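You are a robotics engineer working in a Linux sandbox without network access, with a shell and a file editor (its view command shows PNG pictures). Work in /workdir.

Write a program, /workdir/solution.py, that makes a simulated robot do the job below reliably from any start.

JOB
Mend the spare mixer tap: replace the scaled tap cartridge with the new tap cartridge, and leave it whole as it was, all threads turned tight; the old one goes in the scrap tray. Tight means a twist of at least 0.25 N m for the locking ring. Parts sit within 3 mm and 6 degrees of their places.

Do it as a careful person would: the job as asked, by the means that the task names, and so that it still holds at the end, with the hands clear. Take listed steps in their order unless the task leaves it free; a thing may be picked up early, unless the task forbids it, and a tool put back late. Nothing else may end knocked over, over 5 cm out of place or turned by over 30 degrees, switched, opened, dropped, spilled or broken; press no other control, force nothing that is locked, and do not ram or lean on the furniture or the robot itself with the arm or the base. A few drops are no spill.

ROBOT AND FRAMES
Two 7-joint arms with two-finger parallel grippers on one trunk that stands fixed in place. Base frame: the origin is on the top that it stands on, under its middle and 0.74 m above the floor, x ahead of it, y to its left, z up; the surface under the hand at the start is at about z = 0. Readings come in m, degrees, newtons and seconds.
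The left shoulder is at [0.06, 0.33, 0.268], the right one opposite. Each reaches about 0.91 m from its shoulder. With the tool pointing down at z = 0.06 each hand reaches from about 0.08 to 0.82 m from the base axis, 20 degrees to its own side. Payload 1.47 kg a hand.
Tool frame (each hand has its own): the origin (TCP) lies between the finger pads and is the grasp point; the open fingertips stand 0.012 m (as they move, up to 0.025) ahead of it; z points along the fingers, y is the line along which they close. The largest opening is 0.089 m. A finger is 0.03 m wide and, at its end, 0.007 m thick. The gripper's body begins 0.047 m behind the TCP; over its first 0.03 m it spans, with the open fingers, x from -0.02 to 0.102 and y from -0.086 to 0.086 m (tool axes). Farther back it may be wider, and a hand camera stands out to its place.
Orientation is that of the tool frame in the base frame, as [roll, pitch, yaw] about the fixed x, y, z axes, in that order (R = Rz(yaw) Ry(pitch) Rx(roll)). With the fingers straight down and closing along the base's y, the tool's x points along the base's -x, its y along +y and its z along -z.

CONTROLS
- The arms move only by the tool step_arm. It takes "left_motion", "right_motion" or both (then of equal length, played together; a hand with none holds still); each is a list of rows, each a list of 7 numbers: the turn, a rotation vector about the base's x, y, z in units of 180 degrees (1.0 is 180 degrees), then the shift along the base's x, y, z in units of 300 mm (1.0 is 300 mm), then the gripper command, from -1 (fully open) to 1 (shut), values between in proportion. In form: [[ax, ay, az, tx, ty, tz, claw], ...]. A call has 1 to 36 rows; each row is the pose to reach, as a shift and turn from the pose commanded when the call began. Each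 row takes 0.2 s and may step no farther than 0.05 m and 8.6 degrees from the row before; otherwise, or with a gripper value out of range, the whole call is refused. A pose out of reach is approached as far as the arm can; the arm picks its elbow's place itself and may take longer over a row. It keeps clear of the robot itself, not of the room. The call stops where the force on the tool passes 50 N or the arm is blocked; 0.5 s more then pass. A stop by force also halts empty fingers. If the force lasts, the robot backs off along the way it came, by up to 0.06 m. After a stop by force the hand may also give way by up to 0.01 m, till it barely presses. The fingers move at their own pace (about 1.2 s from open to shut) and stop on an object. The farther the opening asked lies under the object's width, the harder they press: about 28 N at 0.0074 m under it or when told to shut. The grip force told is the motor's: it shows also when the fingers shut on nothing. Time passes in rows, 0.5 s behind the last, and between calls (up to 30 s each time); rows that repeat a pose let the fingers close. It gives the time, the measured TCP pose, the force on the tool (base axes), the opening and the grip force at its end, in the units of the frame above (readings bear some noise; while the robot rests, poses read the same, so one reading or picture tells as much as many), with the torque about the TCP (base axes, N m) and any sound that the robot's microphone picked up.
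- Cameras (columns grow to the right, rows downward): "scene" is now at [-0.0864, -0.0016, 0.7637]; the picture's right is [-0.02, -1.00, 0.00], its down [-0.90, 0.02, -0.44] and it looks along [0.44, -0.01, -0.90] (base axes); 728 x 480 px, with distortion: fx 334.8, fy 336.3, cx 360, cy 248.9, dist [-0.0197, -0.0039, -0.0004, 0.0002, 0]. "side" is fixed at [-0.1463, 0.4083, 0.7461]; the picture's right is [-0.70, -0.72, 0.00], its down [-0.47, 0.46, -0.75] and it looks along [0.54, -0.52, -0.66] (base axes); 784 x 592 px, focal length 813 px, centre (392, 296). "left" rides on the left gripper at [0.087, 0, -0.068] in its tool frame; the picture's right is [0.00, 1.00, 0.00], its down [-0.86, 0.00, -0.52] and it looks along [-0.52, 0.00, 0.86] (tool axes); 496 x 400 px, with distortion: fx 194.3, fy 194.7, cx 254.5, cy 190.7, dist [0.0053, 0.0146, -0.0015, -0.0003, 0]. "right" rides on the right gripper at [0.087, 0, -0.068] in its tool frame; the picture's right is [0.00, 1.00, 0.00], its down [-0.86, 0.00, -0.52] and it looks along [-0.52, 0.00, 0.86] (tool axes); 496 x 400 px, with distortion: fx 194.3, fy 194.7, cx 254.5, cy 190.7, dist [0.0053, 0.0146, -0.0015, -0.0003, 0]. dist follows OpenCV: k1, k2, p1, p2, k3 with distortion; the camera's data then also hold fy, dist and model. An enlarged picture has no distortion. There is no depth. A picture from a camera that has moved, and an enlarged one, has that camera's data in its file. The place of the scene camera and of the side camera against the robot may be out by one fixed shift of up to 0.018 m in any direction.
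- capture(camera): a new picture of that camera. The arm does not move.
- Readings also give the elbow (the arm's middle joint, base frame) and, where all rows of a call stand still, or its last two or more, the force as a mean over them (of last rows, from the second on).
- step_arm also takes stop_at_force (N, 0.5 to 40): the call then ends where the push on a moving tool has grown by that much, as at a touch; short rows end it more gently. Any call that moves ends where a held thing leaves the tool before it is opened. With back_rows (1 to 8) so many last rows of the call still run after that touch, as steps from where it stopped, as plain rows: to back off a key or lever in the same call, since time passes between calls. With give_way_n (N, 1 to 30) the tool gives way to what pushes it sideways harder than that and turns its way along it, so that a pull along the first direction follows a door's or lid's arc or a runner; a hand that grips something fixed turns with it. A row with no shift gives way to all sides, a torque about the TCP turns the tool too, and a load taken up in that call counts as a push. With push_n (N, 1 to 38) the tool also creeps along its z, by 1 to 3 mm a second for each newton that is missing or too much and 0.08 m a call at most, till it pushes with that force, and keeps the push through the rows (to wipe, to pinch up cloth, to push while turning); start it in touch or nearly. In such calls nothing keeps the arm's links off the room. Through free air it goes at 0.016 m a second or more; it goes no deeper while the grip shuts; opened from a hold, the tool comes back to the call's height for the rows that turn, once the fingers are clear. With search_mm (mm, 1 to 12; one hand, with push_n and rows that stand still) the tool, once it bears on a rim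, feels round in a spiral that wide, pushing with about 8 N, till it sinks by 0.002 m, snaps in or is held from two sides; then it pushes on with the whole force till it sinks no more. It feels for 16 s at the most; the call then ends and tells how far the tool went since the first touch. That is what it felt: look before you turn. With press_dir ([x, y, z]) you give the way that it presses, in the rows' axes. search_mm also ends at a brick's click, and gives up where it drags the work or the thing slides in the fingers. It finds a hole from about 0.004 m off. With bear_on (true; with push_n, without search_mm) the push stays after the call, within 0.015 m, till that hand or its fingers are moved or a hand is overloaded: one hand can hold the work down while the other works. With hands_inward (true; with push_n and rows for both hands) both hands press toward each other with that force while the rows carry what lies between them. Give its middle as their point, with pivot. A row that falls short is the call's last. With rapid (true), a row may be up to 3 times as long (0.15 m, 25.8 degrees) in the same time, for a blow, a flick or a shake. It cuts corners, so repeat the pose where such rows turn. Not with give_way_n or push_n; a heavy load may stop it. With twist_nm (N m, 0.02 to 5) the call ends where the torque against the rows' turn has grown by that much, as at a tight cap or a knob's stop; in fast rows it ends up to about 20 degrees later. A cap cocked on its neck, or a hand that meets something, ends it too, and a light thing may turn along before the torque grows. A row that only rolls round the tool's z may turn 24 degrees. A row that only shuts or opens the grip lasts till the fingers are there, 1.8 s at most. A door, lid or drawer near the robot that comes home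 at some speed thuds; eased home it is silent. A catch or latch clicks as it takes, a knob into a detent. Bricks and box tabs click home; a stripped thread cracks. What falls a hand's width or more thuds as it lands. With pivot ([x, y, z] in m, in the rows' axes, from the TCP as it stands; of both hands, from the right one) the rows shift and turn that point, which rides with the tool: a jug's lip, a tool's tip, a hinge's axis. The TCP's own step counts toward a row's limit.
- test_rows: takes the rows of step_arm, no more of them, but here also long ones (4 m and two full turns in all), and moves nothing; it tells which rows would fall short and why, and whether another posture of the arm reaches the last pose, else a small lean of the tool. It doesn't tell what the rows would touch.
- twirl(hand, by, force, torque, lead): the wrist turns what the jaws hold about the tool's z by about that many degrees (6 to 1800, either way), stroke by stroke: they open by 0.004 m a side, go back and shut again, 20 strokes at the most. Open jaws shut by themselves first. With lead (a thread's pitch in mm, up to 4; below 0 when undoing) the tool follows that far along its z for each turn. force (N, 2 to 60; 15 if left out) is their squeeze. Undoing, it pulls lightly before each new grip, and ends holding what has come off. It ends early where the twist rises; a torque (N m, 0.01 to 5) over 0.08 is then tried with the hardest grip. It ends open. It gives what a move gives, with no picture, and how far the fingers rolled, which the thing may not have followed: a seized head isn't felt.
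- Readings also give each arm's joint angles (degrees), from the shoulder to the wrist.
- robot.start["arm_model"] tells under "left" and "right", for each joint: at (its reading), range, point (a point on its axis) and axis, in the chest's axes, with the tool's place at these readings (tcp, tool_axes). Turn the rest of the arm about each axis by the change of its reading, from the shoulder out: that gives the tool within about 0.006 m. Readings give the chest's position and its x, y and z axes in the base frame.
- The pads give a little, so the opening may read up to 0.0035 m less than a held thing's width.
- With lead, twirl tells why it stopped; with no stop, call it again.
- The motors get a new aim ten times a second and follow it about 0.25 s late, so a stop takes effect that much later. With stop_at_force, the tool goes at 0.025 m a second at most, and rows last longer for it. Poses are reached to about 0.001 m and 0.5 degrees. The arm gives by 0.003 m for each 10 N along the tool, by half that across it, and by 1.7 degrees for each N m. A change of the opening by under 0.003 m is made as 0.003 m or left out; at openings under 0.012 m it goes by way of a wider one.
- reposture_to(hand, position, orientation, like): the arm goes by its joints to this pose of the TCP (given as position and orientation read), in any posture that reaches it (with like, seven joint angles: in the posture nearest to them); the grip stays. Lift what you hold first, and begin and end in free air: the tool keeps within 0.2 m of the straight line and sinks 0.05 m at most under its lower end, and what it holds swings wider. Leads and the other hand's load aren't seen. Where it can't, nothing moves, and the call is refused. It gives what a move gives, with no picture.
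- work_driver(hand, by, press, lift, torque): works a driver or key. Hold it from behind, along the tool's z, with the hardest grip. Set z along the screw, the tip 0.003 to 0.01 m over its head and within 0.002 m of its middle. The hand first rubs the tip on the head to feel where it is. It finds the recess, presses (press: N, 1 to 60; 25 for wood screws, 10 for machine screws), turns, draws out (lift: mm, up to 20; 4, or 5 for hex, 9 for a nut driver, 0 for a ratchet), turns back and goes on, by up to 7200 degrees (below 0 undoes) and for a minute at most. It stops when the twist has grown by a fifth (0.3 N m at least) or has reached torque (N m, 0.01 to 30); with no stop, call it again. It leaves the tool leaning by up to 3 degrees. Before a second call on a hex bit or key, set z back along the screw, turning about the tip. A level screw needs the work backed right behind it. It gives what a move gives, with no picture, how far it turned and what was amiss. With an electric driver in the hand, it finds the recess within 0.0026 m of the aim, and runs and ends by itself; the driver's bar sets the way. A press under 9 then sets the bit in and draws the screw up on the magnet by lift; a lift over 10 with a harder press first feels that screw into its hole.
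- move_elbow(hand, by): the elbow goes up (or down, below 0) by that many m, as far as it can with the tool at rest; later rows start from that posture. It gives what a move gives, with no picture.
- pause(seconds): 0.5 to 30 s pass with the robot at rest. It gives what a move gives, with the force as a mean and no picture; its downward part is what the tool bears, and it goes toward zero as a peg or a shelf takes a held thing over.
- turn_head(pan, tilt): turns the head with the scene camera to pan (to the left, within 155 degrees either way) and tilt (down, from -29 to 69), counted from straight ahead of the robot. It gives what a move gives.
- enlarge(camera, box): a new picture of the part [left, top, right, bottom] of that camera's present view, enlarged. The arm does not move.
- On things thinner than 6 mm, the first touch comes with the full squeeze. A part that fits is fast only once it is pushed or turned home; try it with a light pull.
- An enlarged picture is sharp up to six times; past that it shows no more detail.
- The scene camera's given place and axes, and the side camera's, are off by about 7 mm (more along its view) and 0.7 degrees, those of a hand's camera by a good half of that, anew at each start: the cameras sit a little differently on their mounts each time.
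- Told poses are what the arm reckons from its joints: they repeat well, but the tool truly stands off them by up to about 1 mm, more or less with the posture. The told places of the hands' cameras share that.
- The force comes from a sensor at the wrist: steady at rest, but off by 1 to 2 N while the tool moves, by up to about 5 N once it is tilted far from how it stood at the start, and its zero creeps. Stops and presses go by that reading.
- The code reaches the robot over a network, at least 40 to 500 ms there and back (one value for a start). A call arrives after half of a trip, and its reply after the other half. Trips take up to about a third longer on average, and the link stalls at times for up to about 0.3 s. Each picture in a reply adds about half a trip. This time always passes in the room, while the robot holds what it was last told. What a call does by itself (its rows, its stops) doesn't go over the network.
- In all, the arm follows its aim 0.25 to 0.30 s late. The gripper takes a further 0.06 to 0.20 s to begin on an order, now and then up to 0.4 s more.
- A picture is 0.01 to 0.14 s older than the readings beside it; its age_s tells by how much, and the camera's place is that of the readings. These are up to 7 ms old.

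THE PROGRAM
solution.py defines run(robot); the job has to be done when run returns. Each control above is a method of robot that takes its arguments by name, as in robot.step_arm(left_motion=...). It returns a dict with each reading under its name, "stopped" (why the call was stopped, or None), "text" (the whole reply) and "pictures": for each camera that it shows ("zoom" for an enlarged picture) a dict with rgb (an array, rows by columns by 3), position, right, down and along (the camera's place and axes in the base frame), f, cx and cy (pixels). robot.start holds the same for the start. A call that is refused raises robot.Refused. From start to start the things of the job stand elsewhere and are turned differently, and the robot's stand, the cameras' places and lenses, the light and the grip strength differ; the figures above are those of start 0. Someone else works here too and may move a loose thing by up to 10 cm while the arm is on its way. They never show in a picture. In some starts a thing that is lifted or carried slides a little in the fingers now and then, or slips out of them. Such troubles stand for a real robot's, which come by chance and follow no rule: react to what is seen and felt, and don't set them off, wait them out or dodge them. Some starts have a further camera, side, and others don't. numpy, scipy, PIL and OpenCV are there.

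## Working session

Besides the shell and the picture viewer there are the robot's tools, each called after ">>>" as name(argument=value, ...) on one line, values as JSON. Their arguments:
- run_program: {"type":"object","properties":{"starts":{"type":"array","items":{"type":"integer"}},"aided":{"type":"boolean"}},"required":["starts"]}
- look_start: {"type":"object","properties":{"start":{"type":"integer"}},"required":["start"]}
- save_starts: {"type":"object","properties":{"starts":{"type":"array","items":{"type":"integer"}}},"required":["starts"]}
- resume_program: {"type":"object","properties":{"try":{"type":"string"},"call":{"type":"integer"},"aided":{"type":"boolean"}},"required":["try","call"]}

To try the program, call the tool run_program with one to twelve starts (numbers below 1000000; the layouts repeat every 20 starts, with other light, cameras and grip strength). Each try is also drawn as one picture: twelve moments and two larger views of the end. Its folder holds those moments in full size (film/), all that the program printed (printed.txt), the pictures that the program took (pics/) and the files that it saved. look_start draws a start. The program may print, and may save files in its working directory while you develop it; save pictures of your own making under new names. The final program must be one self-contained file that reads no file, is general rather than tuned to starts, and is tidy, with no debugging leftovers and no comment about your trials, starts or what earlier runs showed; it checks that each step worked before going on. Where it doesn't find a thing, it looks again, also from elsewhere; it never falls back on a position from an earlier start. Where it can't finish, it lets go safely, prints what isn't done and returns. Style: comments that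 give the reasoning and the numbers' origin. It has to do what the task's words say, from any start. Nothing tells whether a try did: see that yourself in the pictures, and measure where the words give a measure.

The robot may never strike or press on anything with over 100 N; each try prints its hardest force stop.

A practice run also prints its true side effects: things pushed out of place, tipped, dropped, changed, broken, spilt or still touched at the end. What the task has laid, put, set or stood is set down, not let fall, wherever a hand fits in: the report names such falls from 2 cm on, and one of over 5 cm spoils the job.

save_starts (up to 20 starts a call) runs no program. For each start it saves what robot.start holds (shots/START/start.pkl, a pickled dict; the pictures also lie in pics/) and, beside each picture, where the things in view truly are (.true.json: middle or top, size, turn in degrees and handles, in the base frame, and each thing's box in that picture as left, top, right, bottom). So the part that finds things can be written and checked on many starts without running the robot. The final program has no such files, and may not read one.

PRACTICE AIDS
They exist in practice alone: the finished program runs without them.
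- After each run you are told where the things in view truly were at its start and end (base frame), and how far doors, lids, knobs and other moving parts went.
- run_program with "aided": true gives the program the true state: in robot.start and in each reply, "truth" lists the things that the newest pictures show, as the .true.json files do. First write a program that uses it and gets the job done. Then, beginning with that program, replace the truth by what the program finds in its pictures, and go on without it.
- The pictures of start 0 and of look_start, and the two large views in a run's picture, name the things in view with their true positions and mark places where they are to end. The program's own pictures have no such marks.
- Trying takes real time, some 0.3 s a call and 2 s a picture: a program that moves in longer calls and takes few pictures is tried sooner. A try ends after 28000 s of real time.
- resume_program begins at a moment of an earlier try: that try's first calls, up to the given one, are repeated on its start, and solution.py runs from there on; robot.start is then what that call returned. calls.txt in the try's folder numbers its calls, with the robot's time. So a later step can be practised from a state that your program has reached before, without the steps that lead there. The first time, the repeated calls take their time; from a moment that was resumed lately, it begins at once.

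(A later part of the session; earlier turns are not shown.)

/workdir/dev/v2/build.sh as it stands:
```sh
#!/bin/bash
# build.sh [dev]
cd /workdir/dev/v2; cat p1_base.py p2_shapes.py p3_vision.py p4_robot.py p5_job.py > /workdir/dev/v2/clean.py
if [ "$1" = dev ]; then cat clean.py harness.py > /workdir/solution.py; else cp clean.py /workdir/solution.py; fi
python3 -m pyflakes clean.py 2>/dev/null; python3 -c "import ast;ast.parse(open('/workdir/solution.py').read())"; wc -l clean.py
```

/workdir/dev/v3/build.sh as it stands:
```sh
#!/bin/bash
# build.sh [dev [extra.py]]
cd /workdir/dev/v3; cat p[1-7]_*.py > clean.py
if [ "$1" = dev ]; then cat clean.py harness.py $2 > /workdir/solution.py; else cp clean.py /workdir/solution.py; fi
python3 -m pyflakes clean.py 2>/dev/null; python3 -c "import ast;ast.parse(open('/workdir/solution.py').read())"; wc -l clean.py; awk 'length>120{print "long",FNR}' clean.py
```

```bash
cd /workdir/dev/v3; cat p6_scout.py
```

```text
# ------------------------------------------------------------------- looking

class Changes:
    """How a view from the head differs from an earlier one, in the logarithm of brightness.

    Noise stays under 0.1 and soft shadows under 0.25; a part that has come gives far more.
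    """

    def __init__(self, earlier, view):
        self.earlier, self.view = earlier, view
        off = np.log(cv2.GaussianBlur(view.rgb + 20, (0, 0), 1) / cv2.GaussianBlur(earlier.rgb + 20, (0, 0), 1))
        self.changed = np.float32(length(off - np.median(off, axis=(0, 1))) > 0.25)
        self.nearby = ndimage.maximum_filter(self.changed, 15)      # 7 pixels, or 2 cm, allow for the camera's error

    def seen(self, points):
        """The parked arms hide the table's near corners. The leaflet does not count: a part may lean on it."""
        past_arms = (points[:, 0] > 0.3) | (np.abs(points[:, 1]) < 0.22)
        return past_arms & self.earlier.shows(points, LEAFLET) & self.view.shows(points, LEAFLET)

    def rule_out(self, part, pose):
        """Whether a good deal of a part in this pose would be in plain sight where nothing has changed."""
        points = pose(part.shape.skin(0.01))
        return np.mean(self.seen(points) & (self.view.sample(self.nearby, points[None])[0] == 0)) > 0.3

    def spots(self, scene):
        """Middles of the three largest changes that no known thing accounts for."""
        places, square = grid(np.array([0.4, 0.05, 0.02]), 0.6, 0.005), (241, 241)
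        free = ndimage.binary_erosion(self.seen(places).reshape(square), iterations=4)
        free &= scene.vacant(places + 0.1 * UP).reshape(square)
        changed = self.view.sample(self.changed, places.reshape(*square, 3)) > 0.5
        labels = ndimage.label(ndimage.binary_opening(changed & free, np.ones((3, 3))))[0].ravel()
        blobs = sorted((places[labels == label] for label in range(1, labels.max() + 1)), key=len, reverse=True)
        return [blob.mean(0) for blob in blobs[:3] if len(blob) > 15]


class Scout:
    """Finds and measures things, and notes them in the scene."""

    def __init__(self, rig, scene, left, clear_view):
        self.rig, self.scene, self.left, self.clear_view = rig, scene, left, clear_view
        self.eyes = Eyes(rig, left)
        self.first = None       # the head's view before anything was touched
        self.misses = []        # places where a close look did not show the part expected

    def screens(self, *but):
        """All that may hide the things named from a camera."""
        left = self.left
        screens = self.scene.things(left, *but) + [(hand_shape(left.gap, camera=False), left.pose)]
        return screens + [(left.held.shape, left.held_pose)] if left.held and left.held not in but else screens

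    def zoom(self, point, size, *but):
        return self.eyes.zoom("left", point, size, self.screens(*but))

    # ---- finding

    def overview(self, pan, *but):
        self.clear_view()
        if length(np.subtract(self.rig.readings["head pan, tilt"], (pan, 62))) > 1:
            self.rig.call("turn_head", pan=pan, tilt=62)
        return self.eyes.look("scene", self.screens(*but))

    def outlooks(self, thing, near, step):
        """Wide views with the places to try in them: from over the place where a thing was last
        known, then from the head, then from over the whole table."""
        def places(middle, reach):
            points = grid(at(middle, 0), reach, step)
            return points[self.scene.vacant(points) & (np.abs(points[:, 0] - 0.45) < 0.42)]
        for roll in () if near is None else (-100, 100, 0):
            if self.left.hover(near, 0.3, roll):
                yield self.eyes.look("left", self.screens(thing)), places(near, 0.17)
        for pan in (0, 25, -25):
            yield self.overview(pan, thing), places((0.45, 0.05), 0.6)
        for middle, roll in itertools.product([(0.35, y, 0) for y in (0.35, 0.1, -0.15)], (-100, 100)):
            if self.left.hover(np.array(middle), 0.33, roll):
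                yield self.eyes.look("left", self.screens(thing)), places(middle, 0.27)

    def seek(self, thing, shape, stances, near, least, step):
        """Pose of a standing thing; None if it is not found.

        What a wide view suggests counts only once an enlarged view bears it out.
        """
        yaw, size = 5 * (len(stances) > 1), max(1.3 * shape.extent, 0.12)
        for view, places in self.outlooks(thing, near, step):
            places = self.scene.grounded(places) if thing is NEW else places
            for hint in view.search(shape, stances, places, step, sliding(step / 2, yaw), 0.0015, 8)[:3]:
                if hint.score > 0.12:
                    close = self.eyes.zoom(view.name, hint.pose(shape.middle), size, self.screens(thing))
                    match = close.refine(shape, hint.pose, sliding(0.002, yaw / 2), 0.002, min(size / 250, 0.002))
                    if match.score > least:
                        return match.pose
        return None

    def find_tap(self, veiled=False):
        """Find the tap wherever it stands; if veiled, without regard to its top."""
        tap, shape = self.scene.tap, VEILED_TAP if veiled else tap_shape(*self.scene.fitted)
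        if tap:
            pose = self.seek("tap", shape, yaws(tap.yaw - 40, tap.yaw + 41, 8), tap.pos, 0.27, 0.006)
        else:
            pose = self.seek("tap", shape, yaws(0, 360, 10), None, 0.27, 0.012)
        if not pose:
            raise Failed("the tap was not found")
        self.scene.tap = pose

    def best_match(self, part, view, stances, places, possible=lambda pose: True):
        """The best possible match of a part in any attitude near these."""
        matches = view.search(part.shape, stances, places, 0.004, tumbling(0.002, 8), keep=8)
        match = next((match for match in matches if match.pose and possible(match.pose)), NO_MATCH)
        if match.pose and not part.is_round:        # the hub may fit with the lever the wrong way round
            matches += view.search(part.shape, [match.pose @ turned for turned in yaws(0, 360, 6)], STILL[None],
                                   0.004, tumbling(0.002, 6))
            match = max((match for match in matches if match.pose and possible(match.pose)), key=by_score)
        return match

    def examine(self, part, spot, yaw):
        """Match of a part near a spot, in any attitude: it may lean on something. Its yaw may be unknown."""
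        scene, shape = self.scene, part.shape
        view = self.zoom(spot, 1.7 * shape.extent, part)
        headings = range(0, 360, 12) if yaw is None else yaw + np.array([0, 7, -7, 180, 187, 173])
        stances = part.stances(np.arange(0, 360, 22.5), (-40, -25, -10, 0, 10, 25, 40), headings)
        places = grid(at(spot, 0), 0.032, 0.004)
        places = places[scene.vacant(places + 0.04 * UP)]
        places = np.unique(np.vstack([places, scene.grounded(places)]), axis=0)
        match = self.best_match(part, view, stances, places, functools.partial(scene.could_lie, part))
        if not match.pose:
            return match
        # Plainly standing or lying, if that fits about as well: then the floor tells the height.
        stance, places = part.levelled(match.pose), grid(match.pose(shape.middle), 0.009, 0.003)
        plain = view.search(shape, [stance], scene.grounded(places), 0.003, sliding(0.0015, 3), keep=2)[0]
        return plain if plain.score > 0.85 * match.score and scene.could_lie(part, plain.pose) else match

    def examine_tap(self, part):
        """Match of a part on top of the tap, and whether it sits square there."""
        axis, middle = self.scene.tap.pos, UP * part.height / 2
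        view = self.zoom(at(axis, 0.16), 0.14, part)
        reach, rolls = (0.028, range(0, 91, 15)) if part.is_round else (0.02, range(-30, 46, 15))
        places = np.vstack([grid(at(axis, z), reach, 0.004) for z in np.arange(part.seat, part.entry + 0.03, 0.004)])
        stances = [Pose(stance.rot, middle - stance.rot @ middle) for stance in part.stances(rolls, (-20, 0, 20))]
        askew, square = self.best_match(part, view, stances, places), self.match_on_axis(view, part, 0.004)
        return (square, True) if square.score > 0.8 * askew.score else (askew, False)

    def hints(self, part, view, places):
        """The four likeliest (spot, yaw) of a fallen part in a wide view, each at another place."""
        places, hints = self.scene.grounded(places), []
        for hint in view.search(part.shape, part.stances((0, 90, 180, 270)), places[view.shows(places + 0.02 * UP)],
                                0.006, sliding(0.003, 5), 0.0015, 16):
            if hint.score > 0.12 and all(apart(hint.pose(part.shape.middle), spot) > 0.025 for spot, _ in hints):
                hints.append((hint.pose(part.shape.middle), hint.pose.yaw))
        return hints[:4]

    def find_part(self, part, near):
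        """Find a part that has fallen or been moved, on the tap or anywhere about.

        A match counts at once if it is a sure one. A fair one counts when four views have shown
        nothing better, and a poor one when there are no more views. By then the head has seen what
        has changed on the table, which gives more hints and tells against chance matches.
        """
        def merit(match):
            doubted = match.pose and (changes and changes.rule_out(part, match.pose) or match.score <= sure and any(
                apart(match.pose(part.shape.middle), miss) < 0.04 for miss in self.misses))
            return match.score / 2 if doubted else match.score
        scene, on_tap, square, sure, fair, poor = self.scene, NO_MATCH, False, 0.45, 0.34, 0.26
        scene.loose.pop(part, None)
        if part in scene.fitted or apart(near, scene.tap.pos) < 0.1:
            self.find_tap(veiled=True)
            scene.fitted = [other for other in scene.fitted if other is not part]
            self.left.hover(scene.tap.pos, TRAVEL, self.left.roll(self.left.pose), -100, 100)
            on_tap, square = self.examine_tap(part)
        matches, changes = [on_tap], None
        for count, (view, places) in enumerate(self.outlooks(part, near, 0.006) if on_tap.score <= sure else ()):
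            hints = self.hints(part, view, places)
            if not changes and view.camera.is_near(self.first.camera, 0.002, 0.3):
                changes = Changes(self.first, view)
                hints = [(spot, None) for spot in changes.spots(scene)] + hints
            for spot, yaw in hints:
                if view.name == "left" or self.left.hover(spot, 0.3, 0, -100, 100):
                    matches.append(self.examine(part, spot, yaw))
                    if merit(matches[-1]) > sure:
                        break
            if max(map(merit, matches)) > (sure if count < 3 else fair):
                break
        best = max(matches, key=merit)
        if merit(best) < poor:
            raise Failed(f"the {part.name} was not found")
        if square and best is on_tap:
            scene.fitted.append(part)
        else:
            scene.loose[part] = best.pose

    # ---- measuring from where the hand is

    def measure_tap(self, without=None):
        """Measure the tap's axis, and give the view. A part that is left out may hide most of the tap;
        then it is that part's own match which has to bear the measurement out."""
        tap = self.scene.tap
        view = self.zoom(at(tap.pos, 0.14), 0.13, "tap")
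        if without:
            view.screens.append((without.shape, tap.shifted(UP * without.seat)))
        shape = tap_shape(*(part for part in self.scene.fitted if part is not without))
        match = view.search(shape, [Pose(tap.rot)], grid(tap.pos, 0.01, 0.002), 0.002, sliding(0.001))[0]
        if match.score < (0.1 if without else 0.27):
            raise Mishap("the tap is not where it was")
        self.scene.tap = match.pose
        return view

    def measure_spout(self):
        """Measure which way the tap points, from the long edges of its block and spout."""
        tap = self.scene.tap
        view = self.zoom(tap(np.array([0.03, 0, 0.08])), 0.25, "tap")
        match = view.refine(tap_shape(*self.scene.fitted), tap, sliding(0.001, 3), 0.002, 0.0007)
        if match.score < 0.25:
            raise Mishap("the tap is not where it was")
        self.scene.tap = Pose(match.pose.rot, tap.pos)

    def match_on_axis(self, view, part, play=0.0):
        """Match of a part that sits square on the tap's axis, at whatever height. It may be a little
        to one side; a shift toward the camera would pass for one in height, and needs play."""
        tap, across, view.screens = self.scene.tap, view.camera.rot[:, 0], self.screens(part)
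        heights = np.arange(part.seat - 0.002, part.entry + 0.003, 0.001)
        places = np.vstack([grid(at(tap.pos, z), play, 0.002) for z in heights])
        moves = [(UP * MM, STILL), (across * MM / 2, STILL)] + [(np.cross(UP, across) * MM, STILL)] * bool(play)
        stances = [Pose(tap.rot)]
        if not part.is_round:
            moves, stances = moves + [(STILL, UP * 5)], yaws(tap.yaw, tap.yaw + 360, 10)
        return view.search(part.shape, stances, places, 0.002, moves)[0]

    def measure_on_tap(self, part):
        """Measure the tap and its top part, and give the part's pose."""
        match = self.match_on_axis(self.measure_tap(without=part), part)
        if match.score < 0.3:
            raise Mishap(f"the {part.name} is not on the tap")
        return match.pose

    def measure_loose(self, part):
        """Measure a loose part, and give its pose."""
        pose = self.scene.loose[part]
        view = self.zoom(pose(part.shape.middle), 0.12, part)
        turns = not part.is_round or 10 < pose.tilt < 170
        stances = [upright(yaw=yaw) @ Pose(pose.rot) for yaw in (range(-20, 21, 10) if turns else (0,))]
        if pose.plain:
            moves = sliding(0.0012, 5 * turns)
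        else:
            moves = tumbling(0.0012, 4, pose.rot.T[:2 if part.is_round else 3])
        match = view.search(part.shape, stances, grid(pose.pos, 0.02, 0.0025), 0.0025, moves)[0]
        if match.score < 0.33:
            self.misses.append(pose(part.shape.middle))
            raise Mishap(f"the {part.name} is not where it was")
        self.scene.loose[part] = match.pose
        return match.pose

    def measure_in_hand(self):
        """See how the carried part sits in the left hand: it may slide and tip between the pads.
        Tells whether it was seen."""
        part, tool, pose = self.left.held, self.left.pose, self.left.held_pose
        (x, y, z), middle = tool.rot.T, UP * part.height / 2
        view = self.zoom(pose(part.shape.middle), 0.11, part)
        rots = [turn(y, tip) @ pose.rot for tip in (0, -10, 10, -20, 20)]
        places = np.array([pose(middle) + (x * a + z * b) * MM for a in range(-8, 9, 2) for b in range(-12, 15, 2)])
        moves = [(x * MM, STILL), (y * MM / 2, STILL), (z * MM, STILL), (STILL, y * 3)]
        moves += [(STILL, pose.rot[:, 2] * 3)] * (not part.is_round)
        matches = view.search(part.shape, [Pose(rot, -rot @ middle) for rot in rots], places, 0.002, moves)
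        matches.append(view.refine(part.shape, pose, moves, 0.001, 0.0003))
        # A large tip is unlikely, and has to fit clearly better.
        match = max(matches, key=lambda match: match.score and match.score - 0.005 * length(pose.turn_to(match.pose)))
        if match.score < 0.27:
            return False
        # Less than this is within the measurement's own error, and the grip is the better guide.
        if not match.pose.is_near(pose, 1.5 * MM, 1.8):
            centred = match.pose.shifted(y * ((pose(middle) - match.pose(middle)) @ y))
            self.left.in_hand = tool.inverse() @ centred
        return True

    def measure_tray(self, tray):
        """Measure a tray; look for it if it is not there."""
        pose, view = self.scene.around[tray], self.eyes.look("left", self.screens(tray))
        match = view.search(tray, yaws(pose.yaw - 8, pose.yaw + 9, 4), grid(pose.pos, 0.03, 0.005), 0.005,
                            sliding(0.003, 2), 0.0015, 2)[0]
        pose = match.pose if match.score > 0.45 else self.seek(tray, tray, yaws(0, 90, 8), pose.pos, 0.4, 0.012)
        if not pose:
            raise Failed("a tray was not found again")
        self.scene.around[tray] = pose

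    # ---- the first look round

    def survey(self):
        scene = self.scene
        for shape, stances in ((LEAFLET, yaws(-150, -29, 5)), (WALL, yaws(-21, 22, 3)),
                               (PARTS_TRAY, yaws(0, 90, 8)), (SCRAP_TRAY, yaws(0, 90, 8))):
            pose = self.seek(shape, shape, stances, None, 0.35, 0.018)
            if pose:
                scene.around[shape] = pose
        if SCRAP_TRAY not in scene.around:
            raise Failed("the scrap tray was not found")
        self.find_tap()
        pose = self.seek(NEW, NEW.shape, [upright()], None, 0.35, 0.006)
        if not pose:
            raise Failed("the new cartridge was not found")
        scene.loose[NEW] = pose

    def calibrate(self):
        """Look at the handle from five sides and heights: that gives the hand camera's true pose and the tap's."""
        scene, left, sightings, wides = self.scene, self.left, [], []
        for roll, height in ((-130, 0.33), (-130, 0.235), (-45, 0.27), (45, 0.33), (130, 0.33)):
            left.travel(Pose(pointing_down(left.azimuth(scene.tap.pos) + roll), at(scene.tap.pos, height)), OPEN)
            left.move(rest=2)
            handle, reach = scene.tap.shifted(UP * HANDLE.seat), 0.015 if sightings else 0.04
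            view = self.zoom(handle(UP * HANDLE.height), 0.06 + 2 * reach, "tap")
            match = view.search(HANDLE.shape, yaws(handle.yaw - 8, handle.yaw + 9, 8), grid(handle.pos, reach, 0.003),
                                0.003, sliding(0.0015, 4, 0.004), 0.0002)[0]
            if match.score < 0.4:
                raise Mishap("the tap is not where it was")
            if not sightings:
                scene.tap = upright(at(match.pose.pos, 0), match.pose.yaw)
            sightings.append((view, match.pose))
            if height > 0.3:
                wides.append((self.eyes.look("left"), left.pose))
        scene.tap, misfit = self.eyes.calibrate(sightings)
        if misfit > 0.7 * MM:
            raise Mishap("the views of the tap do not agree")
        for view, tool in wides:
            view.camera = tool @ self.eyes.mount @ self.eyes.fix
        self.measure_surroundings(wides)

    def measure_surroundings(self, wides):
        """Measure the rest anew in these (view, tool pose), as the head camera is out by up to 2 cm.
        The shift that shows is that camera's, and is passed on to what these views do not take in."""
        scene, shifts, unseen = self.scene, [], []
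        for thing in [shape for shape in scene.around if shape is not POSTS] + [NEW]:
            poses, shape = (scene.loose, NEW.shape) if thing is NEW else (scene.around, thing)
            rough, best = poses[thing], NO_MATCH
            for view, tool in wides:
                view.screens = scene.things(self.left, thing) + [(hand_shape(OPEN, camera=False), tool)]
                match = view.search(shape, [Pose(rough.rot)], grid(rough.pos, 0.03, 0.005), 0.005,
                                    sliding(0.003, 0 if thing is NEW else 2), 0.0015, 2)[0]
                best = max(best, match, key=by_score)
            if best.score > 0.35:
                poses[thing] = best.pose
                shifts.append(best.pose.pos - rough.pos)
            else:
                unseen.append((poses, thing))
        self.eyes.head_shift = np.median(shifts or [STILL], axis=0)
        for poses, thing in unseen:
            poses[thing] = poses[thing].shifted(self.eyes.head_shift)

    def map_bench(self):
        """Places to stand things on, and how far each is from where the table's own colour ends."""
        scene, view = self.scene, self.overview(0)
        self.first = view
        places = grid(np.array([0.35, 0.25, 0]), 0.5, 0.01).reshape(101, 101, 3)
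        hues, floor = view.sample(view.hues(), places), scene.floor(places)
        bare = view.shows(places.reshape(-1, 3)).reshape(101, 101) & (floor == 0)
        wood = length(hues - np.median(hues[bare & (apart(places, scene.tap.pos) < 0.2)], axis=0)) < 0.13
        table = ndimage.binary_closing(wood | ~bare & view.covers(places), iterations=2)
        margins = ndimage.distance_transform_edt(table, 0.01)
        fit = (margins > 0.06) & (wood & bare | (floor == TRAY_FLOOR))
        return places[fit], margins[fit]
```

```bash
cd /workdir/dev/v3; sed -n 1,300p p7_job.py
```

```text
# ----------------------------------------------------------------------- job

THREAD = 0.006          # length of the ring's thread; its pitch is 1.5 mm
STROKE = 240            # of the wrist's 350 degrees; turns the ring 1 mm along its thread
MEETING = np.array([0.35, 0, 0.37])     # where level hands can meet, with their cameras above all things


class Job:
    def __init__(self, robot):
        self.rig, self.scene = Rig(robot), Scene()
        self.left, self.right = Arm(self.rig, "left", self.scene), Arm(self.rig, "right", self.scene)
        self.scout = Scout(self.rig, self.scene, self.left, self.clear_view)
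        self.way_out = []       # the right hand's way back from the spout
        self.bench = None       # places to stand things on, and their distances from the table's edge
        self.crowded = {OLD}    # parts that are not to be moved out of another's way, or not again

    def clear_view(self):
        self.let_tap_go()
        self.left.park()
        self.right.park()

    def look_round(self):
        self.scout.survey()
        self.insist(self.scout.calibrate)
        self.bench = self.scout.map_bench()

    # ---- holding the tap

    def hold_tap(self):
        """Grip the spout from its end, leaning out of the left hand's way.

        The tap stands loose and weighs less than the pull that its parts need. The spout climbs
        at 12 degrees; 66 mm from the tap's axis its middle is 87 mm high and 22.8 mm thick.
        """
        if self.way_out:
            return
        left, right, axis, spout = self.left, self.right, self.scene.tap.pos, self.scene.tap.yaw
        outward, sideways = heading(spout), heading(spout + 90)
        # The left hand watches from behind the tap, in case that is moved meanwhile.
        watches = [Pose(pointing_down(spout + off), at(axis - 0.19 * outward, 0.3)) for off in (180, 130)]
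        left.travel(watches[0] if abs(left.roll(watches[0])) < 150 else watches[1])
        start = Pose(pointing_down(min(spout + 10, -70)), np.array([0.36, -0.2, 0.36]))
        for way in right.route(right.pose, start):
            right.steer(way, gap=0.045)
        room = Room(self.scene.things("tap", right, *filter(self.scene.lies_on_tap, self.scene.loose)))
        leans = [(46, 26), (46, 35), (45, 45), (40, 60), (35, 68), (27, 71)]
        inward = [(46, -35), (46, -25)]     # toward the robot: better for a spout that points ahead
        for tilt, side in inward + leans if spout > -65 else leans + inward:
            rot = turn(turn(sideways, -12) @ outward, -side) @ turn(sideways, tilt) @ pointing_down(spout)
            grip = Pose(rot, at(axis, 0.087) + 0.066 * outward).back(0.008)
            before = grip.back(0.05)
            away = UP + 0.35 * outward + sideways * np.sign(side) * max(0, abs(side) - 28) / 55
            way = [before.shifted(0.16 * away), before.shifted(0.08 * away), before, grip]
            if (min(room.clearance(pose(hand_points(0.027))) for pose in way) > 0.0035
                    and right.reaches(way + [grip.shifted(-0.008 * UP)])):
                break
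        else:
            raise Failed("the right hand cannot reach the spout")
        self.way_out = [way[0]]
        try:
            right.steer(way[0])
            self.scout.measure_spout()
            self.way_out = [before, way[0]]
            right.steer(before)
            right.steer(grip, step=0.005, stop_at_force=6)
            right.settle(grip)
            right.tare()
            right.move(gap=0)
            if not 0.019 < right.gap < 0.034:       # wider where the pads catch the spout's end piece
                raise Mishap("the right hand missed the spout")
        except Mishap:
            self.let_tap_go()
            raise

    def let_tap_go(self):
        if self.way_out:
            if self.right.asked_gap == 0:
                self.right.load(0)
                self.right.move(gap=0.045)
            for pose in self.way_out:
                self.right.go(pose, step=0.02)
            self.way_out = []
            self.right.park()

    # ---- picking up and setting down

    def grip_on_tap(self, part, roll=None):
        """Grip the top part on the tap. Gives how far it sits above its seat."""
        left, seat = self.left, self.scene.tap.shifted(UP * part.seat)
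        grips = part.square_grips if roll is None else [part.square_grip(left.azimuth(seat.pos) + roll - seat.yaw)]
        grips = [grip.moved(seat, 0.0005 * length(left.pose.turn_to(seat @ grip.pose))) for grip in grips]
        grip = left.choose(grips, Room(self.scene.things("tap", left, self.right)))
        if not grip:
            raise Mishap(f"the hand cannot get at the {part.name} on the tap")
        left.steer(grip.pose.raised_to(TRAVEL), rest=1)
        seen = self.scout.measure_on_tap(part)
        proud = seen.pos[2] - part.seat
        proud *= proud > 1.5 * MM       # less is the measurement's error
        pose = Pose(seen.rot, at(seen.pos, part.seat + proud))
        grip = grip.moved(pose @ seat.inverse())
        left.steer(grip.pose.back(STAND_OFF))
        left.close_on(part, pose, grip)
        return proud

    def grips_on(self, part):
        """The grips on a loose part that come from above and keep the fingers off the floor."""
        pose, grips = self.scene.loose[part], []
        for grip in part.square_grips + part.other_grips:
            cost = 0.004 * length((pose @ grip.pose).lean)
            if part is HANDLE and grip.use == FITTING:      # the wrist must turn the lever over the spout later
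                roll = abs(self.left.roll(self.scene.tap @ grip.pose))
                cost += 0.0005 * roll + 2 * (roll > 150)
            grips.append(grip.moved(pose, cost))
        return [grip for grip in grips if length(grip.pose.lean) < 62 and self.scene.headroom(grip) > MM]

    def nudge(self, part):
        """Push a part 5 cm out into the open with the shut fingertips, from 25 mm behind it.

        They go 8 mm above its lowest point, or 14 mm to pass over a tray's rim or a lever.
        """
        scene, skin = self.scene, self.scene.loose[part](part.shape.skin())
        middle, others = scene.loose[part](UP * part.height / 2), Room(scene.things(part, *scene.arms))
        pushes, strokes = [], {}
        for course, aside, lift in itertools.product(np.arange(0, 360, 7.5), (0, 0.008, -0.008), (0.008, 0.014)):
            lane = upright(at(middle, skin[:, 2].min() + lift), course) @ upright(aside * LEFT)
            way, (ahead, across, above) = lane.rot[:, 0], lane.inverse()(skin).T
            if others.clearance(np.linspace(middle, middle + 0.05 * way, 10)) > 0.004:
                start = lane(AHEAD * (ahead[(np.abs(across) < 0.015) & (above > -0.002)].min() - 0.025))
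                cost = 10 * (abs(aside) + lift) + 30 * others.bulk(skin.mean(0) + 0.08 * way)
                for azimuth, lean in itertools.product(range(0, 360, 90), [STILL] + RADIAL[::6] + [2.5 * LEFT]):
                    tool = Pose(lane.rot @ turn(lean, 10) @ pointing_down(azimuth), start).back(fingertips(0))
                    if all(others.clearance(tool(hand_points(0)) + far * way) > 0.002 for far in (0.075, 0.04, 0)):
                        pushes.append(Grip(tool, 0, CARRYING, cost + 0.1 * length(lean)))
                        strokes[tool] = 0.075 * way
        for arm in scene.arms:
            push = arm.choose(pushes, Room(scene.things(arm)), STAND_OFF, margin=0.002)
            if push:
                arm.steer(push.pose.back(STAND_OFF), gap=0.001)
                arm.steer(push.pose, step=0.005, stop_at_force=5)
                arm.move(strokes[push.pose], step=0.004, stop_at_force=5)
                arm.go(arm.pose.shifted(-0.1 * strokes[push.pose]))
                arm.steer(arm.pose.back(STAND_OFF), step=0.02)
                return

    def make_room(self, part):
        """Take away the parts that stand within 10 cm of one that cannot be gripped; failing that, nudge it."""
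        scene = self.scene
        self.crowded.add(part)
        neighbours = [other for other, pose in scene.loose.items()
                      if other not in self.crowded and apart(pose.pos, scene.loose[part].pos) < 0.1]
        for other in neighbours:
            self.crowded.add(other)
            self.insist(self.move_away, other)
        if not neighbours:
            self.nudge(part)

    def move_away(self, part):
        self.fetch(part)
        self.set_aside(self.left)

    def pick_up(self, part):
        """Grip a loose part and lift it: with the left hand if that can, and squarely if there is room."""
        scene, pose = self.scene, self.scene.loose[part]
        on_tap = scene.lies_on_tap(part)
        if on_tap:
            self.hold_tap()     # the part may be jammed there
        else:
            self.let_tap_go()
        grips = self.grips_on(part)
        if on_tap:      # the fingers reach round the tap's top, but must stay above its shoulder
            grips = [grip for grip in grips if grip.pose(hand_points(grip.width))[:, 2].min() > 0.134]
        for arm in scene.arms[:1] if on_tap else scene.arms:
            grip = arm.choose(grips, Room(scene.things(part, arm, on_tap and "tap")), STAND_OFF)
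            if grip:
                break
            arm.park()
        else:
            if not on_tap:
                self.make_room(part)
            raise Mishap(f"the {part.name} lay where no hand could grip it")
        if pose.tilt < 1 and (arm is self.right or grip.use != FITTING):
            self.shun(pose.pos)
        arm.steer(grip.pose.back(STAND_OFF), rest=1)
        seen = self.scout.measure_loose(part) if arm is self.left else pose
        if not seen.is_near(pose, 0.012, 20):
            self.pick_up(part)      # what was clear there need not be clear here
            return
        grip = grip.moved(seen @ pose.inverse())
        arm.close_on(part, seen, grip.moved(upright(UP * max(0, MM - scene.headroom(grip)))))
        if on_tap:
            self.pull(part)
        arm.held = part
        del scene.loose[part]
        arm.rise()

    def shun(self, place):
        """Set nothing down round here any more."""
        self.bench = [column[apart(self.bench[0], place) > 0.07] for column in self.bench]

    def set_down(self, arm, places, costs, checked=True):
        """Stand the carried part at the best of these places, and see that it stands. If the grip
        allows no better, the part is laid as it lay."""
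        scene, part = self.scene, arm.held
        seen = arm is self.left and self.scout.measure_in_hand()
        stance = part.shape.resting((arm.grip.pose @ arm.in_hand).rot) if arm.grip.use == CARRYING else upright()
        tools = [turned @ stance @ arm.in_hand.inverse() for turned in yaws(0, 360, 30)]
        grip = arm.choose([arm.grip._replace(pose=tool.shifted(place), cost=cost) for tool in tools
                           for place, cost in zip(scene.grounded(places), costs)], Room(scene.things(arm)))
        if not grip:
            raise Mishap(f"there is no room to set the {part.name} down")
        pose = grip.pose @ arm.in_hand
        # A part may have slid a centimetre on the way, so the last 2 cm are felt for.
        arm.steer(grip.pose.shifted(UP * 0.02), rest=2)
        arm.tare()
        touched = arm.move(-UP * 0.036, step=0.002, stop_at_force=3)
        arm.check_hold()
        leeway = 0.004 if seen and self.scout.measure_in_hand() else 0.018
        if checked and (not touched or abs(arm.held_pose.pos[2] - pose.pos[2]) > leeway):
            self.shun(pose.pos)
            raise Mishap(f"the {part.name} did not come down on a level top")
        scene.loose[part] = pose
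        arm.let_go()
        if arm is self.right:
            arm.park()
        if checked and arm is self.left and arm.grip.use == FITTING:
            self.scout.measure_loose(part)
        elif checked:
            self.scout.find_part(part, pose.pos)

    def set_aside(self, arm, checked=True):
        """Set the carried part down near the tap, where the left hand takes it again with ease.

        Places in the parts tray or far from the table's edge are better, as round parts can roll.
        """
        scene, (places, margins) = self.scene, self.bench
        out, from_tap = apart(places, self.left.shoulder), apart(places, scene.tap.pos)
        fit = (out > 0.3) & (out < 0.66) & (apart(places, arm.shoulder) < 0.62) & (places[:, 0] > 0.12)
        fit &= (from_tap > 0.14) & (length(places) > 0.19)      # room for the hand, beside tap and head post
        if self.way_out:
            fit &= places[:, 1] > scene.tap.pos[1] + 0.05       # the other side is the right arm's
        for pose in scene.loose.values():
            fit &= apart(places, pose.pos) > 0.09
        costs = from_tap + np.where(scene.floor(places) == TRAY_FLOOR, 0, 0.04 + np.maximum(0, 0.16 - margins))
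        costs += 0.3 * (apart(places, scene.around[SCRAP_TRAY].pos) < 0.2)
        best = np.flatnonzero(fit)[np.argsort(costs[fit])[:900]]
        self.set_down(arm, places[best], costs[best], checked)

    def hand_over(self):
        """Pass the carried part to the right hand, which grips it from its top; tells whether it could.

        The hands lean toward each other, and their fingers pass on different sides of the part.
        """
        left, right, part = self.left, self.right, self.left.held

        def taken(pose, grip):
            ahead, across, up = (pose @ grip.pose).rot[:, 2]
            return grip.moved(pose, 3 * (abs(ahead) + max(0, -across) + 3 * max(0, up)))
        self.let_tap_go()
        self.scout.measure_in_hand()
        fingers = left.in_hand.inverse()(hand_points(left.grip.width))
        takes = [grip for grip in part.square_grips + part.other_grips if grip.use != CARRYING and not any(
            hand_shape(grip.width + more).touches(grip.pose.inverse()(fingers), 0.005) for more in (0, SLACK))]
        takes, offers = sorted(takes, key=lambda grip: grip.cost)[:24], []
        for lean, azimuth in itertools.product((90, 75, 60, 45), range(0, 360, 15)):
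            tool = Pose(turn(AHEAD, -lean) @ pointing_down(azimuth), MEETING)
            answers = [taken(tool @ left.in_hand, grip) for grip in takes]
            cost = min((grip.cost + right.strain(grip.pose) for grip in answers), default=np.inf)
            offers.append(left.grip._replace(pose=tool, cost=cost))
        if not left.choose(offers, Room(self.scene.things(left))):
            return False
        left.move(rest=2)
        self.scout.measure_in_hand()
        pose = left.held_pose
        grip = right.choose([taken(pose, grip) for grip in takes], Room(self.scene.things(left, right)), 0.1)
        if not grip:
            return False
        left.tare()
        right.close_on(part, pose, grip)
        right.held = part
        left.let_go()
        left.park()
        return True

    def fetch(self, part):
        """Get a part squarely into the left hand. One that has fallen over is stood up first."""
        left, right = self.left, self.right
        for _ in range(5):
            if right.held:
                self.set_aside(right)
            if not left.held:
                self.pick_up(part)
            if left.held and left.grip.use == FITTING:
                return
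            if left.held and (left.grip.use == STANDING or not self.hand_over()):
                self.set_aside(left)
        raise Failed(f"the {part.name} could not be stood up")

    # ---- taking the tap apart
```

```bash
cd /workdir/dev/v3; sed -n 300,600p p7_job.py
```

```text
    # ---- taking the tap apart

    def pull(self, part):
        """Draw a pushed-on part off, with the tap borne down by 22 N against the pull."""
        self.right.load(22)
        start, way = self.left.pose.pos[2], 0.038 if part is OLD else 0.004
        for _ in range(40):
            risen = self.left.pose.pos[2] - start
            if risen > way and self.left.force[2] > -2.5:
                return
            if self.left.force[2] < -42 or not self.left.gripping:
                break
            self.left.yield_and_feed(0.002 if risen < 0.002 else 0.004)
        raise Mishap(f"the {part.name} did not come off")

    def regrip_ring(self, roll, proud):
        """Let go of the ring, roll the wrist back, and grip it again, centred on the tap's axis."""
        grip = Pose(pointing_down(self.left.azimuth(self.scene.tap.pos) + roll),
                    at(self.scene.tap.pos, RING.seat + RING.reach + proud))
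        self.left.move(gap=RING.width + 0.012)
        back = self.left.route(self.left.pose, grip, 8)
        self.left.move(spin=sum(a.turn_to(b)[2] for a, b in zip([self.left.pose] + back, back)) * UP, rate=20)
        self.left.go(grip, rest=1)
        self.left.tare()
        self.left.move(gap=0)
        if not self.left.gripping:
            raise Mishap("the fingers missed the locking ring")
        self.left.in_hand = self.left.pose.inverse() @ self.scene.tap.shifted(UP * (RING.seat + proud))

    def unscrew(self, proud):
        """Undo the ring stroke by stroke, until a light tug lifts it."""
        self.right.load(8)
        for stroke in range(10):
            # The first stroke is slower: it has to break the ring loose.
            if self.left.move(UP * MM, UP * STROKE, rate=16 if stroke else 8):
                raise Mishap("the locking ring would not turn")
            proud = min(proud + MM, THREAD)
            if proud > THREAD - 1.5 * MM:
                height = self.left.pose.pos[2]
                self.left.move(UP * 0.0035, rest=2)
                if self.left.pose.pos[2] - height > 0.002 and self.left.force[2] > -4:
                    return
                self.left.move(-UP * 0.0035)
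            self.regrip_ring(-STROKE / 2, proud)
        raise Mishap("the locking ring did not come off")

    def detach(self, part):
        self.hold_tap()
        if part is RING:
            self.unscrew(self.grip_on_tap(part, -STROKE / 2))
        else:
            self.grip_on_tap(part)
            self.pull(part)
        self.left.held = part
        self.scene.fitted.remove(part)
        self.left.rise()

    def take_off(self, part):
        """A part that has slipped and fallen clear of the tap may lie there till it is needed."""
        if part in self.scene.fitted:
            self.detach(part)
        elif self.scene.lies_on_tap(part):
            self.pick_up(part)
        if self.left.held:
            self.set_aside(self.left)

    def scrap(self, part):
        """Stand the old cartridge well inside the scrap tray, and see both there."""
        scene, left = self.scene, self.left
        if part in scene.fitted:
            self.detach(part)
        elif part not in scene.loose or not scene.in_scrap(part):
            self.fetch(part)
        self.let_tap_go()
        if left.held:
            left.hover(scene.around[SCRAP_TRAY].pos, TRAVEL, 90, 0, -90)
            self.scout.measure_tray(SCRAP_TRAY)
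            places = grid(STILL, 0.06, 0.01)
            self.set_down(left, scene.around[SCRAP_TRAY](places), length(places))
        left.hover(scene.loose[part].pos, TRAVEL, left.roll(left.pose), 0, 90, -90)
        self.scout.measure_tray(SCRAP_TRAY)
        if not scene.in_scrap(part):
            raise Mishap("the old cartridge is not in the scrap tray")

    # ---- putting it together

    def bring(self, part):
        """Bring the carried part straight over the tap's axis, just short of touching."""
        yaw = self.scene.tap.yaw
        if part is not HANDLE:      # the ring arrives with the wrist wound up for its first stroke
            azimuth = self.left.azimuth(self.scene.tap.pos) + (STROKE / 2 if part is RING else 0)
            yaw = azimuth - self.left.in_hand.inverse().yaw
        tool = upright(self.scene.tap.pos, yaw) @ self.left.in_hand.inverse()
        # Seen from straight above, the part hides the tap.
        aside = tool.rot[:, 1] * np.sign(tool.rot[:, 1] @ (self.left.shoulder - tool.pos))
        self.left.travel(tool.shifted(0.06 * aside).raised_to(TRAVEL))
        self.left.move(rest=1)
        self.scout.measure_tap()
        if part is HANDLE:
            self.scout.measure_spout()
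            yaw = self.scene.tap.yaw
        self.left.steer((upright(self.scene.tap.pos, yaw) @ self.left.in_hand.inverse()).raised_to(TRAVEL), rest=1)
        if not self.scout.measure_in_hand():
            self.set_aside(self.left)
            raise Mishap(f"the {part.name} did not sit in the fingers as it should")
        tool = upright(at(self.scene.tap.pos, part.entry + 0.004), yaw) @ self.left.in_hand.inverse()
        self.left.settle(tool.raised_to(TRAVEL))
        self.left.steer(tool, step=0.005, stop_at_force=4)
        self.left.move(rest=2)
        self.left.tare()

    def push(self, part, most):
        """Feed the gripped part down, giving way sideways, until it takes this force."""
        for _ in range(50):
            if self.left.yield_and_feed(-0.002) > most:
                return
            self.left.check_hold()
            # By now the pads slide over the part, and the fingertips are about to meet the tap.
            if self.left.pose.pos[2] < part.seat + part.reach - 0.003:
                return

    def start_thread(self):
        """Lower the ring onto its thread. Its hole may catch on the cartridge; a twist frees it."""
        for _ in range(4):
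            self.push(RING, 5)
            self.scout.measure_in_hand()
            if self.left.held_pose.pos[2] < RING.seat + THREAD + 0.003:
                return
            self.left.move(spin=UP * 15)
            self.left.move(spin=-UP * 15)
            self.left.yield_and_feed(MM)
        raise Mishap("the locking ring did not come down to its thread")

    def screw(self, proud):
        """Run the ring down stroke by stroke, and tighten it."""
        for _ in range(12):
            self.regrip_ring(STROKE / 2, proud)
            # Near the seat it turns slowly, since a stop takes effect a quarter second late.
            pieces = 2 if proud < 2.5 * MM else 1
            for _ in range(pieces):
                if self.left.move(-UP * MM / pieces, -UP * STROKE / pieces, rate=8 / pieces, twist_nm=0.2):
                    if self.tighten(max(proud - MM, 0)):
                        return
                    break
            proud = max(proud - MM, 0)
        raise Mishap("the locking ring did not come tight")

    def tighten(self, proud):
        """Turn on to twice the 0.25 N m asked for; tells whether the twist came well over that.

        The pads slip at 0.2 to 0.8 N m as they pass over the ring's facets, which are 22.5 degrees
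        apart, so the hand turns by up to 40. The sensor chatters, so a mean of three readings counts.
        """
        self.regrip_ring(-STROKE / 4, proud)
        twists, best = [0, 0], 0
        while len(twists) < 18 and best < 0.5:
            self.left.move(spin=-UP * 2.5)
            twists.append(self.left.twist)
            best = max(best, np.mean(twists[-3:]))
        return best > 0.36

    def press(self, part):
        """Press a part home with the fingertips, which can push harder than the pads can hold.

        On the dome they stand either side of the cartridge. Push fits take up to about 35 N.
        """
        gap = 0.03 if part is DOME else 0.014
        top = Pose(pointing_down(self.left.pose.yaw), at(self.scene.tap.pos, part.seat + part.height + fingertips(gap)))
        self.left.move(gap=gap)
        self.left.settle(top.shifted(UP * 0.03))
        self.left.tare()
        self.left.move(-UP * 0.036, step=0.003, stop_at_force=3)
        heard = len(self.rig.sounds)
        for _ in range(20):
            if self.left.yield_and_feed(-0.0015) > 40 or self.snapped(heard):
                break
        self.left.load(0)
        self.left.move(UP * 0.004)
        self.left.go(top.raised_to(TRAVEL), step=0.02, rest=1)

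    def snapped(self, since):
        return any("snap" in sound or "click" in sound for sound in self.rig.sounds[since:])

    def put_on(self, part):
        """Fit a part, make it fast, and see that it sits at its place."""
        left = self.left
        if part in self.scene.fitted:
            self.let_tap_go()
            self.grip_on_tap(part, STROKE / 2 if part is RING else None)
            left.held = part
        else:
            self.fetch(part)
            self.let_tap_go()
            self.bring(part)
            self.scene.fitted.append(part)
        heard = len(self.rig.sounds)
        if part is RING:
            self.start_thread()
            proud = np.clip(left.held_pose.pos[2] - RING.seat, 0, THREAD)
            left.load(0)
            left.held = None
            self.screw(proud)
        else:
            # The pads slide on the dome at 19 N and on the handle soon after; on the cartridge
            # the fingertips come to bear on its shoulder.
            self.push(part, {NEW: 36, DOME: 14, HANDLE: 20}[part])
        left.let_go()
        if part in (DOME, HANDLE) and not self.snapped(heard):
            self.press(part)
        self.check_seated(part)

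    def check_seated(self, part):
        """A part that is off by more than the task allows, less the measurement's error, comes off again."""
        self.left.steer(self.left.pose.raised_to(TRAVEL), gap=part.width + SLACK, rest=1)
        pose = self.scout.measure_on_tap(part)
        if part is HANDLE:
            self.scout.measure_spout()
        if pose.pos[2] - part.seat > 0.002 or (part is HANDLE and abs(wrap(pose.yaw - self.scene.tap.yaw)) > 4):
            self.detach(part)
            self.set_aside(self.left)
            raise Mishap(f"the {part.name} did not sit at its place")

    # ---- when a step goes wrong

    def regroup(self, part):
        """Get the hands clear, and find out anew where the tap and the part are."""
        scene, left, right = self.scene, self.left, self.right
        self.rig.call("pause", seconds=2)       # what has fallen comes to rest
        last = scene.loose.get(part, (right if right.held else left).pose).pos
        left.get_clear()
        self.let_tap_go()
        right.get_clear()
        right.park()
        if part and not left.held and not right.held:
            self.scout.find_part(part, last)
        else:
            self.scout.find_tap()

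    def insist(self, step, part=None):
        """Do a step; after a mishap look again and take it up from where things then are."""
        for attempt in range(8):
            try:
                if attempt:
                    self.regroup(part)
                return step(part) if part else step()
            except Mishap as mishap:
                reason = mishap
        raise Failed(reason)

    def wind_up(self):
        """Leave nothing in the hands, and both of them clear of the work."""
        def put_away(arm):
            arm.get_clear()
            if arm.held:
                self.set_aside(arm, checked=False)
        actions = [functools.partial(put_away, self.left), self.let_tap_go, self.left.park,
                   functools.partial(put_away, self.right), self.right.park]
        for action in actions:
            try:
                action()
            except (Mishap, Failed, self.rig.robot.Refused) as error:
                print(f"While clearing away: {error}.")

    def steps(self):
        """(what it achieves, action) in order."""
        steps = [("find and measure the things", self.look_round)]
        for verb, step, parts in (("take off", self.take_off, (HANDLE, DOME, RING)), ("scrap", self.scrap, (OLD,)),
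                                  ("fit", self.put_on, (NEW, RING, DOME, HANDLE))):
            steps += [(f"{verb} the {part.name}", functools.partial(self.insist, step, part)) for part in parts]
        return steps


def run(robot):
    job = Job(robot)
    steps = job.steps()
    try:
        while steps:
            steps[0][1]()
            steps.pop(0)
    except (Mishap, Failed, robot.Refused) as error:
        print(f"Stopped: {error}. Not done: {'; '.join(name for name, _ in steps)}.")
    job.wind_up()
    if not steps:
        print("The tap has its new cartridge and is whole again; the old one is in the scrap tray.")
```

```bash
cd /workdir/dev/v3; ./build.sh; cp -r /workdir/dev/v3 /workdir/dev/v3_bak4; grep -n "open(\|truth\|pickle" /workdir/solution.py; cat rep.sh; cat brief.py | head -60
```

```text
2093 clean.py
#!/bin/bash
# rep.sh NNN : short report on a batch
cd /workdir/runs
for d in $1_*; do echo "=== $d $(tail -1 $d/log.txt)"; grep -E '!!|leant|out of reach|thud|crack|left the tool|blocked|Traceback|Error|fall short' $d/log.txt | sed 's/^ *//' | cut -c1-${2:-190} | head -${3:-12}; done
import sys,re,glob,pickle,numpy as np
TN={'scaled cartridge':'scaled tap cartridge','new cartridge':'new tap cartridge'}
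for run in sys.argv[1:]:
  for d in sorted(glob.glob(f'/workdir/runs/{run}' if '_' in run else f'/workdir/runs/{run}_*'),key=lambda s:int(s.split('start')[-1])):
    out=[]; k=0; last=None; skip=False
    for l in open(d+'/log.txt'):
        l=l.strip(); m=re.match(r'~ v(\d+)',l)
        if m: k=int(m[1])
        t=None
        if l.startswith('DROP'): t='\n  D '+l.split()[1]
        elif 'FOUND' in l:
            n=re.search(r'FOUND (\w+ \w+) (.*)',l); tr=pickle.load(open(f'{d}/raw{k:04d}.pkl','rb'))['truth'].get(TN.get(n[1],n[1]))
            v=[float(x) for x in re.findall(r'-?[\d.]+',n[2])]
            t=f'{k}:F('+(f'{v[0]:.0f},{v[1]:.0f},{v[2]:.0f}/{v[4]:.0f}' if v else 'fit')+(')=T(%d,%d,%d/%d)'%(*np.array(tr['centre'])*1000,tr.get('tilt',0)) if tr else ')')
        elif l.startswith('!!') and 'left the fingers' not in l: t=re.sub(r'!! (\d+) \w+: (.*?) \|.*',r'\1:\2',l).replace('the ','')[:42]
        elif re.match(r'\d+ (nudge|hand_over)',l): t=l.split()[1][:5]
        elif l.startswith('RESULT'): t=l.split()[1]
        if t:
            key=re.sub(r'^\d+:','',t)[:9]
            if sum(key in o for o in out[-6:])<1 or t[0] in '\noF': out.append(t)
    print(d.split('/')[-1],' ; '.join(out))
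```

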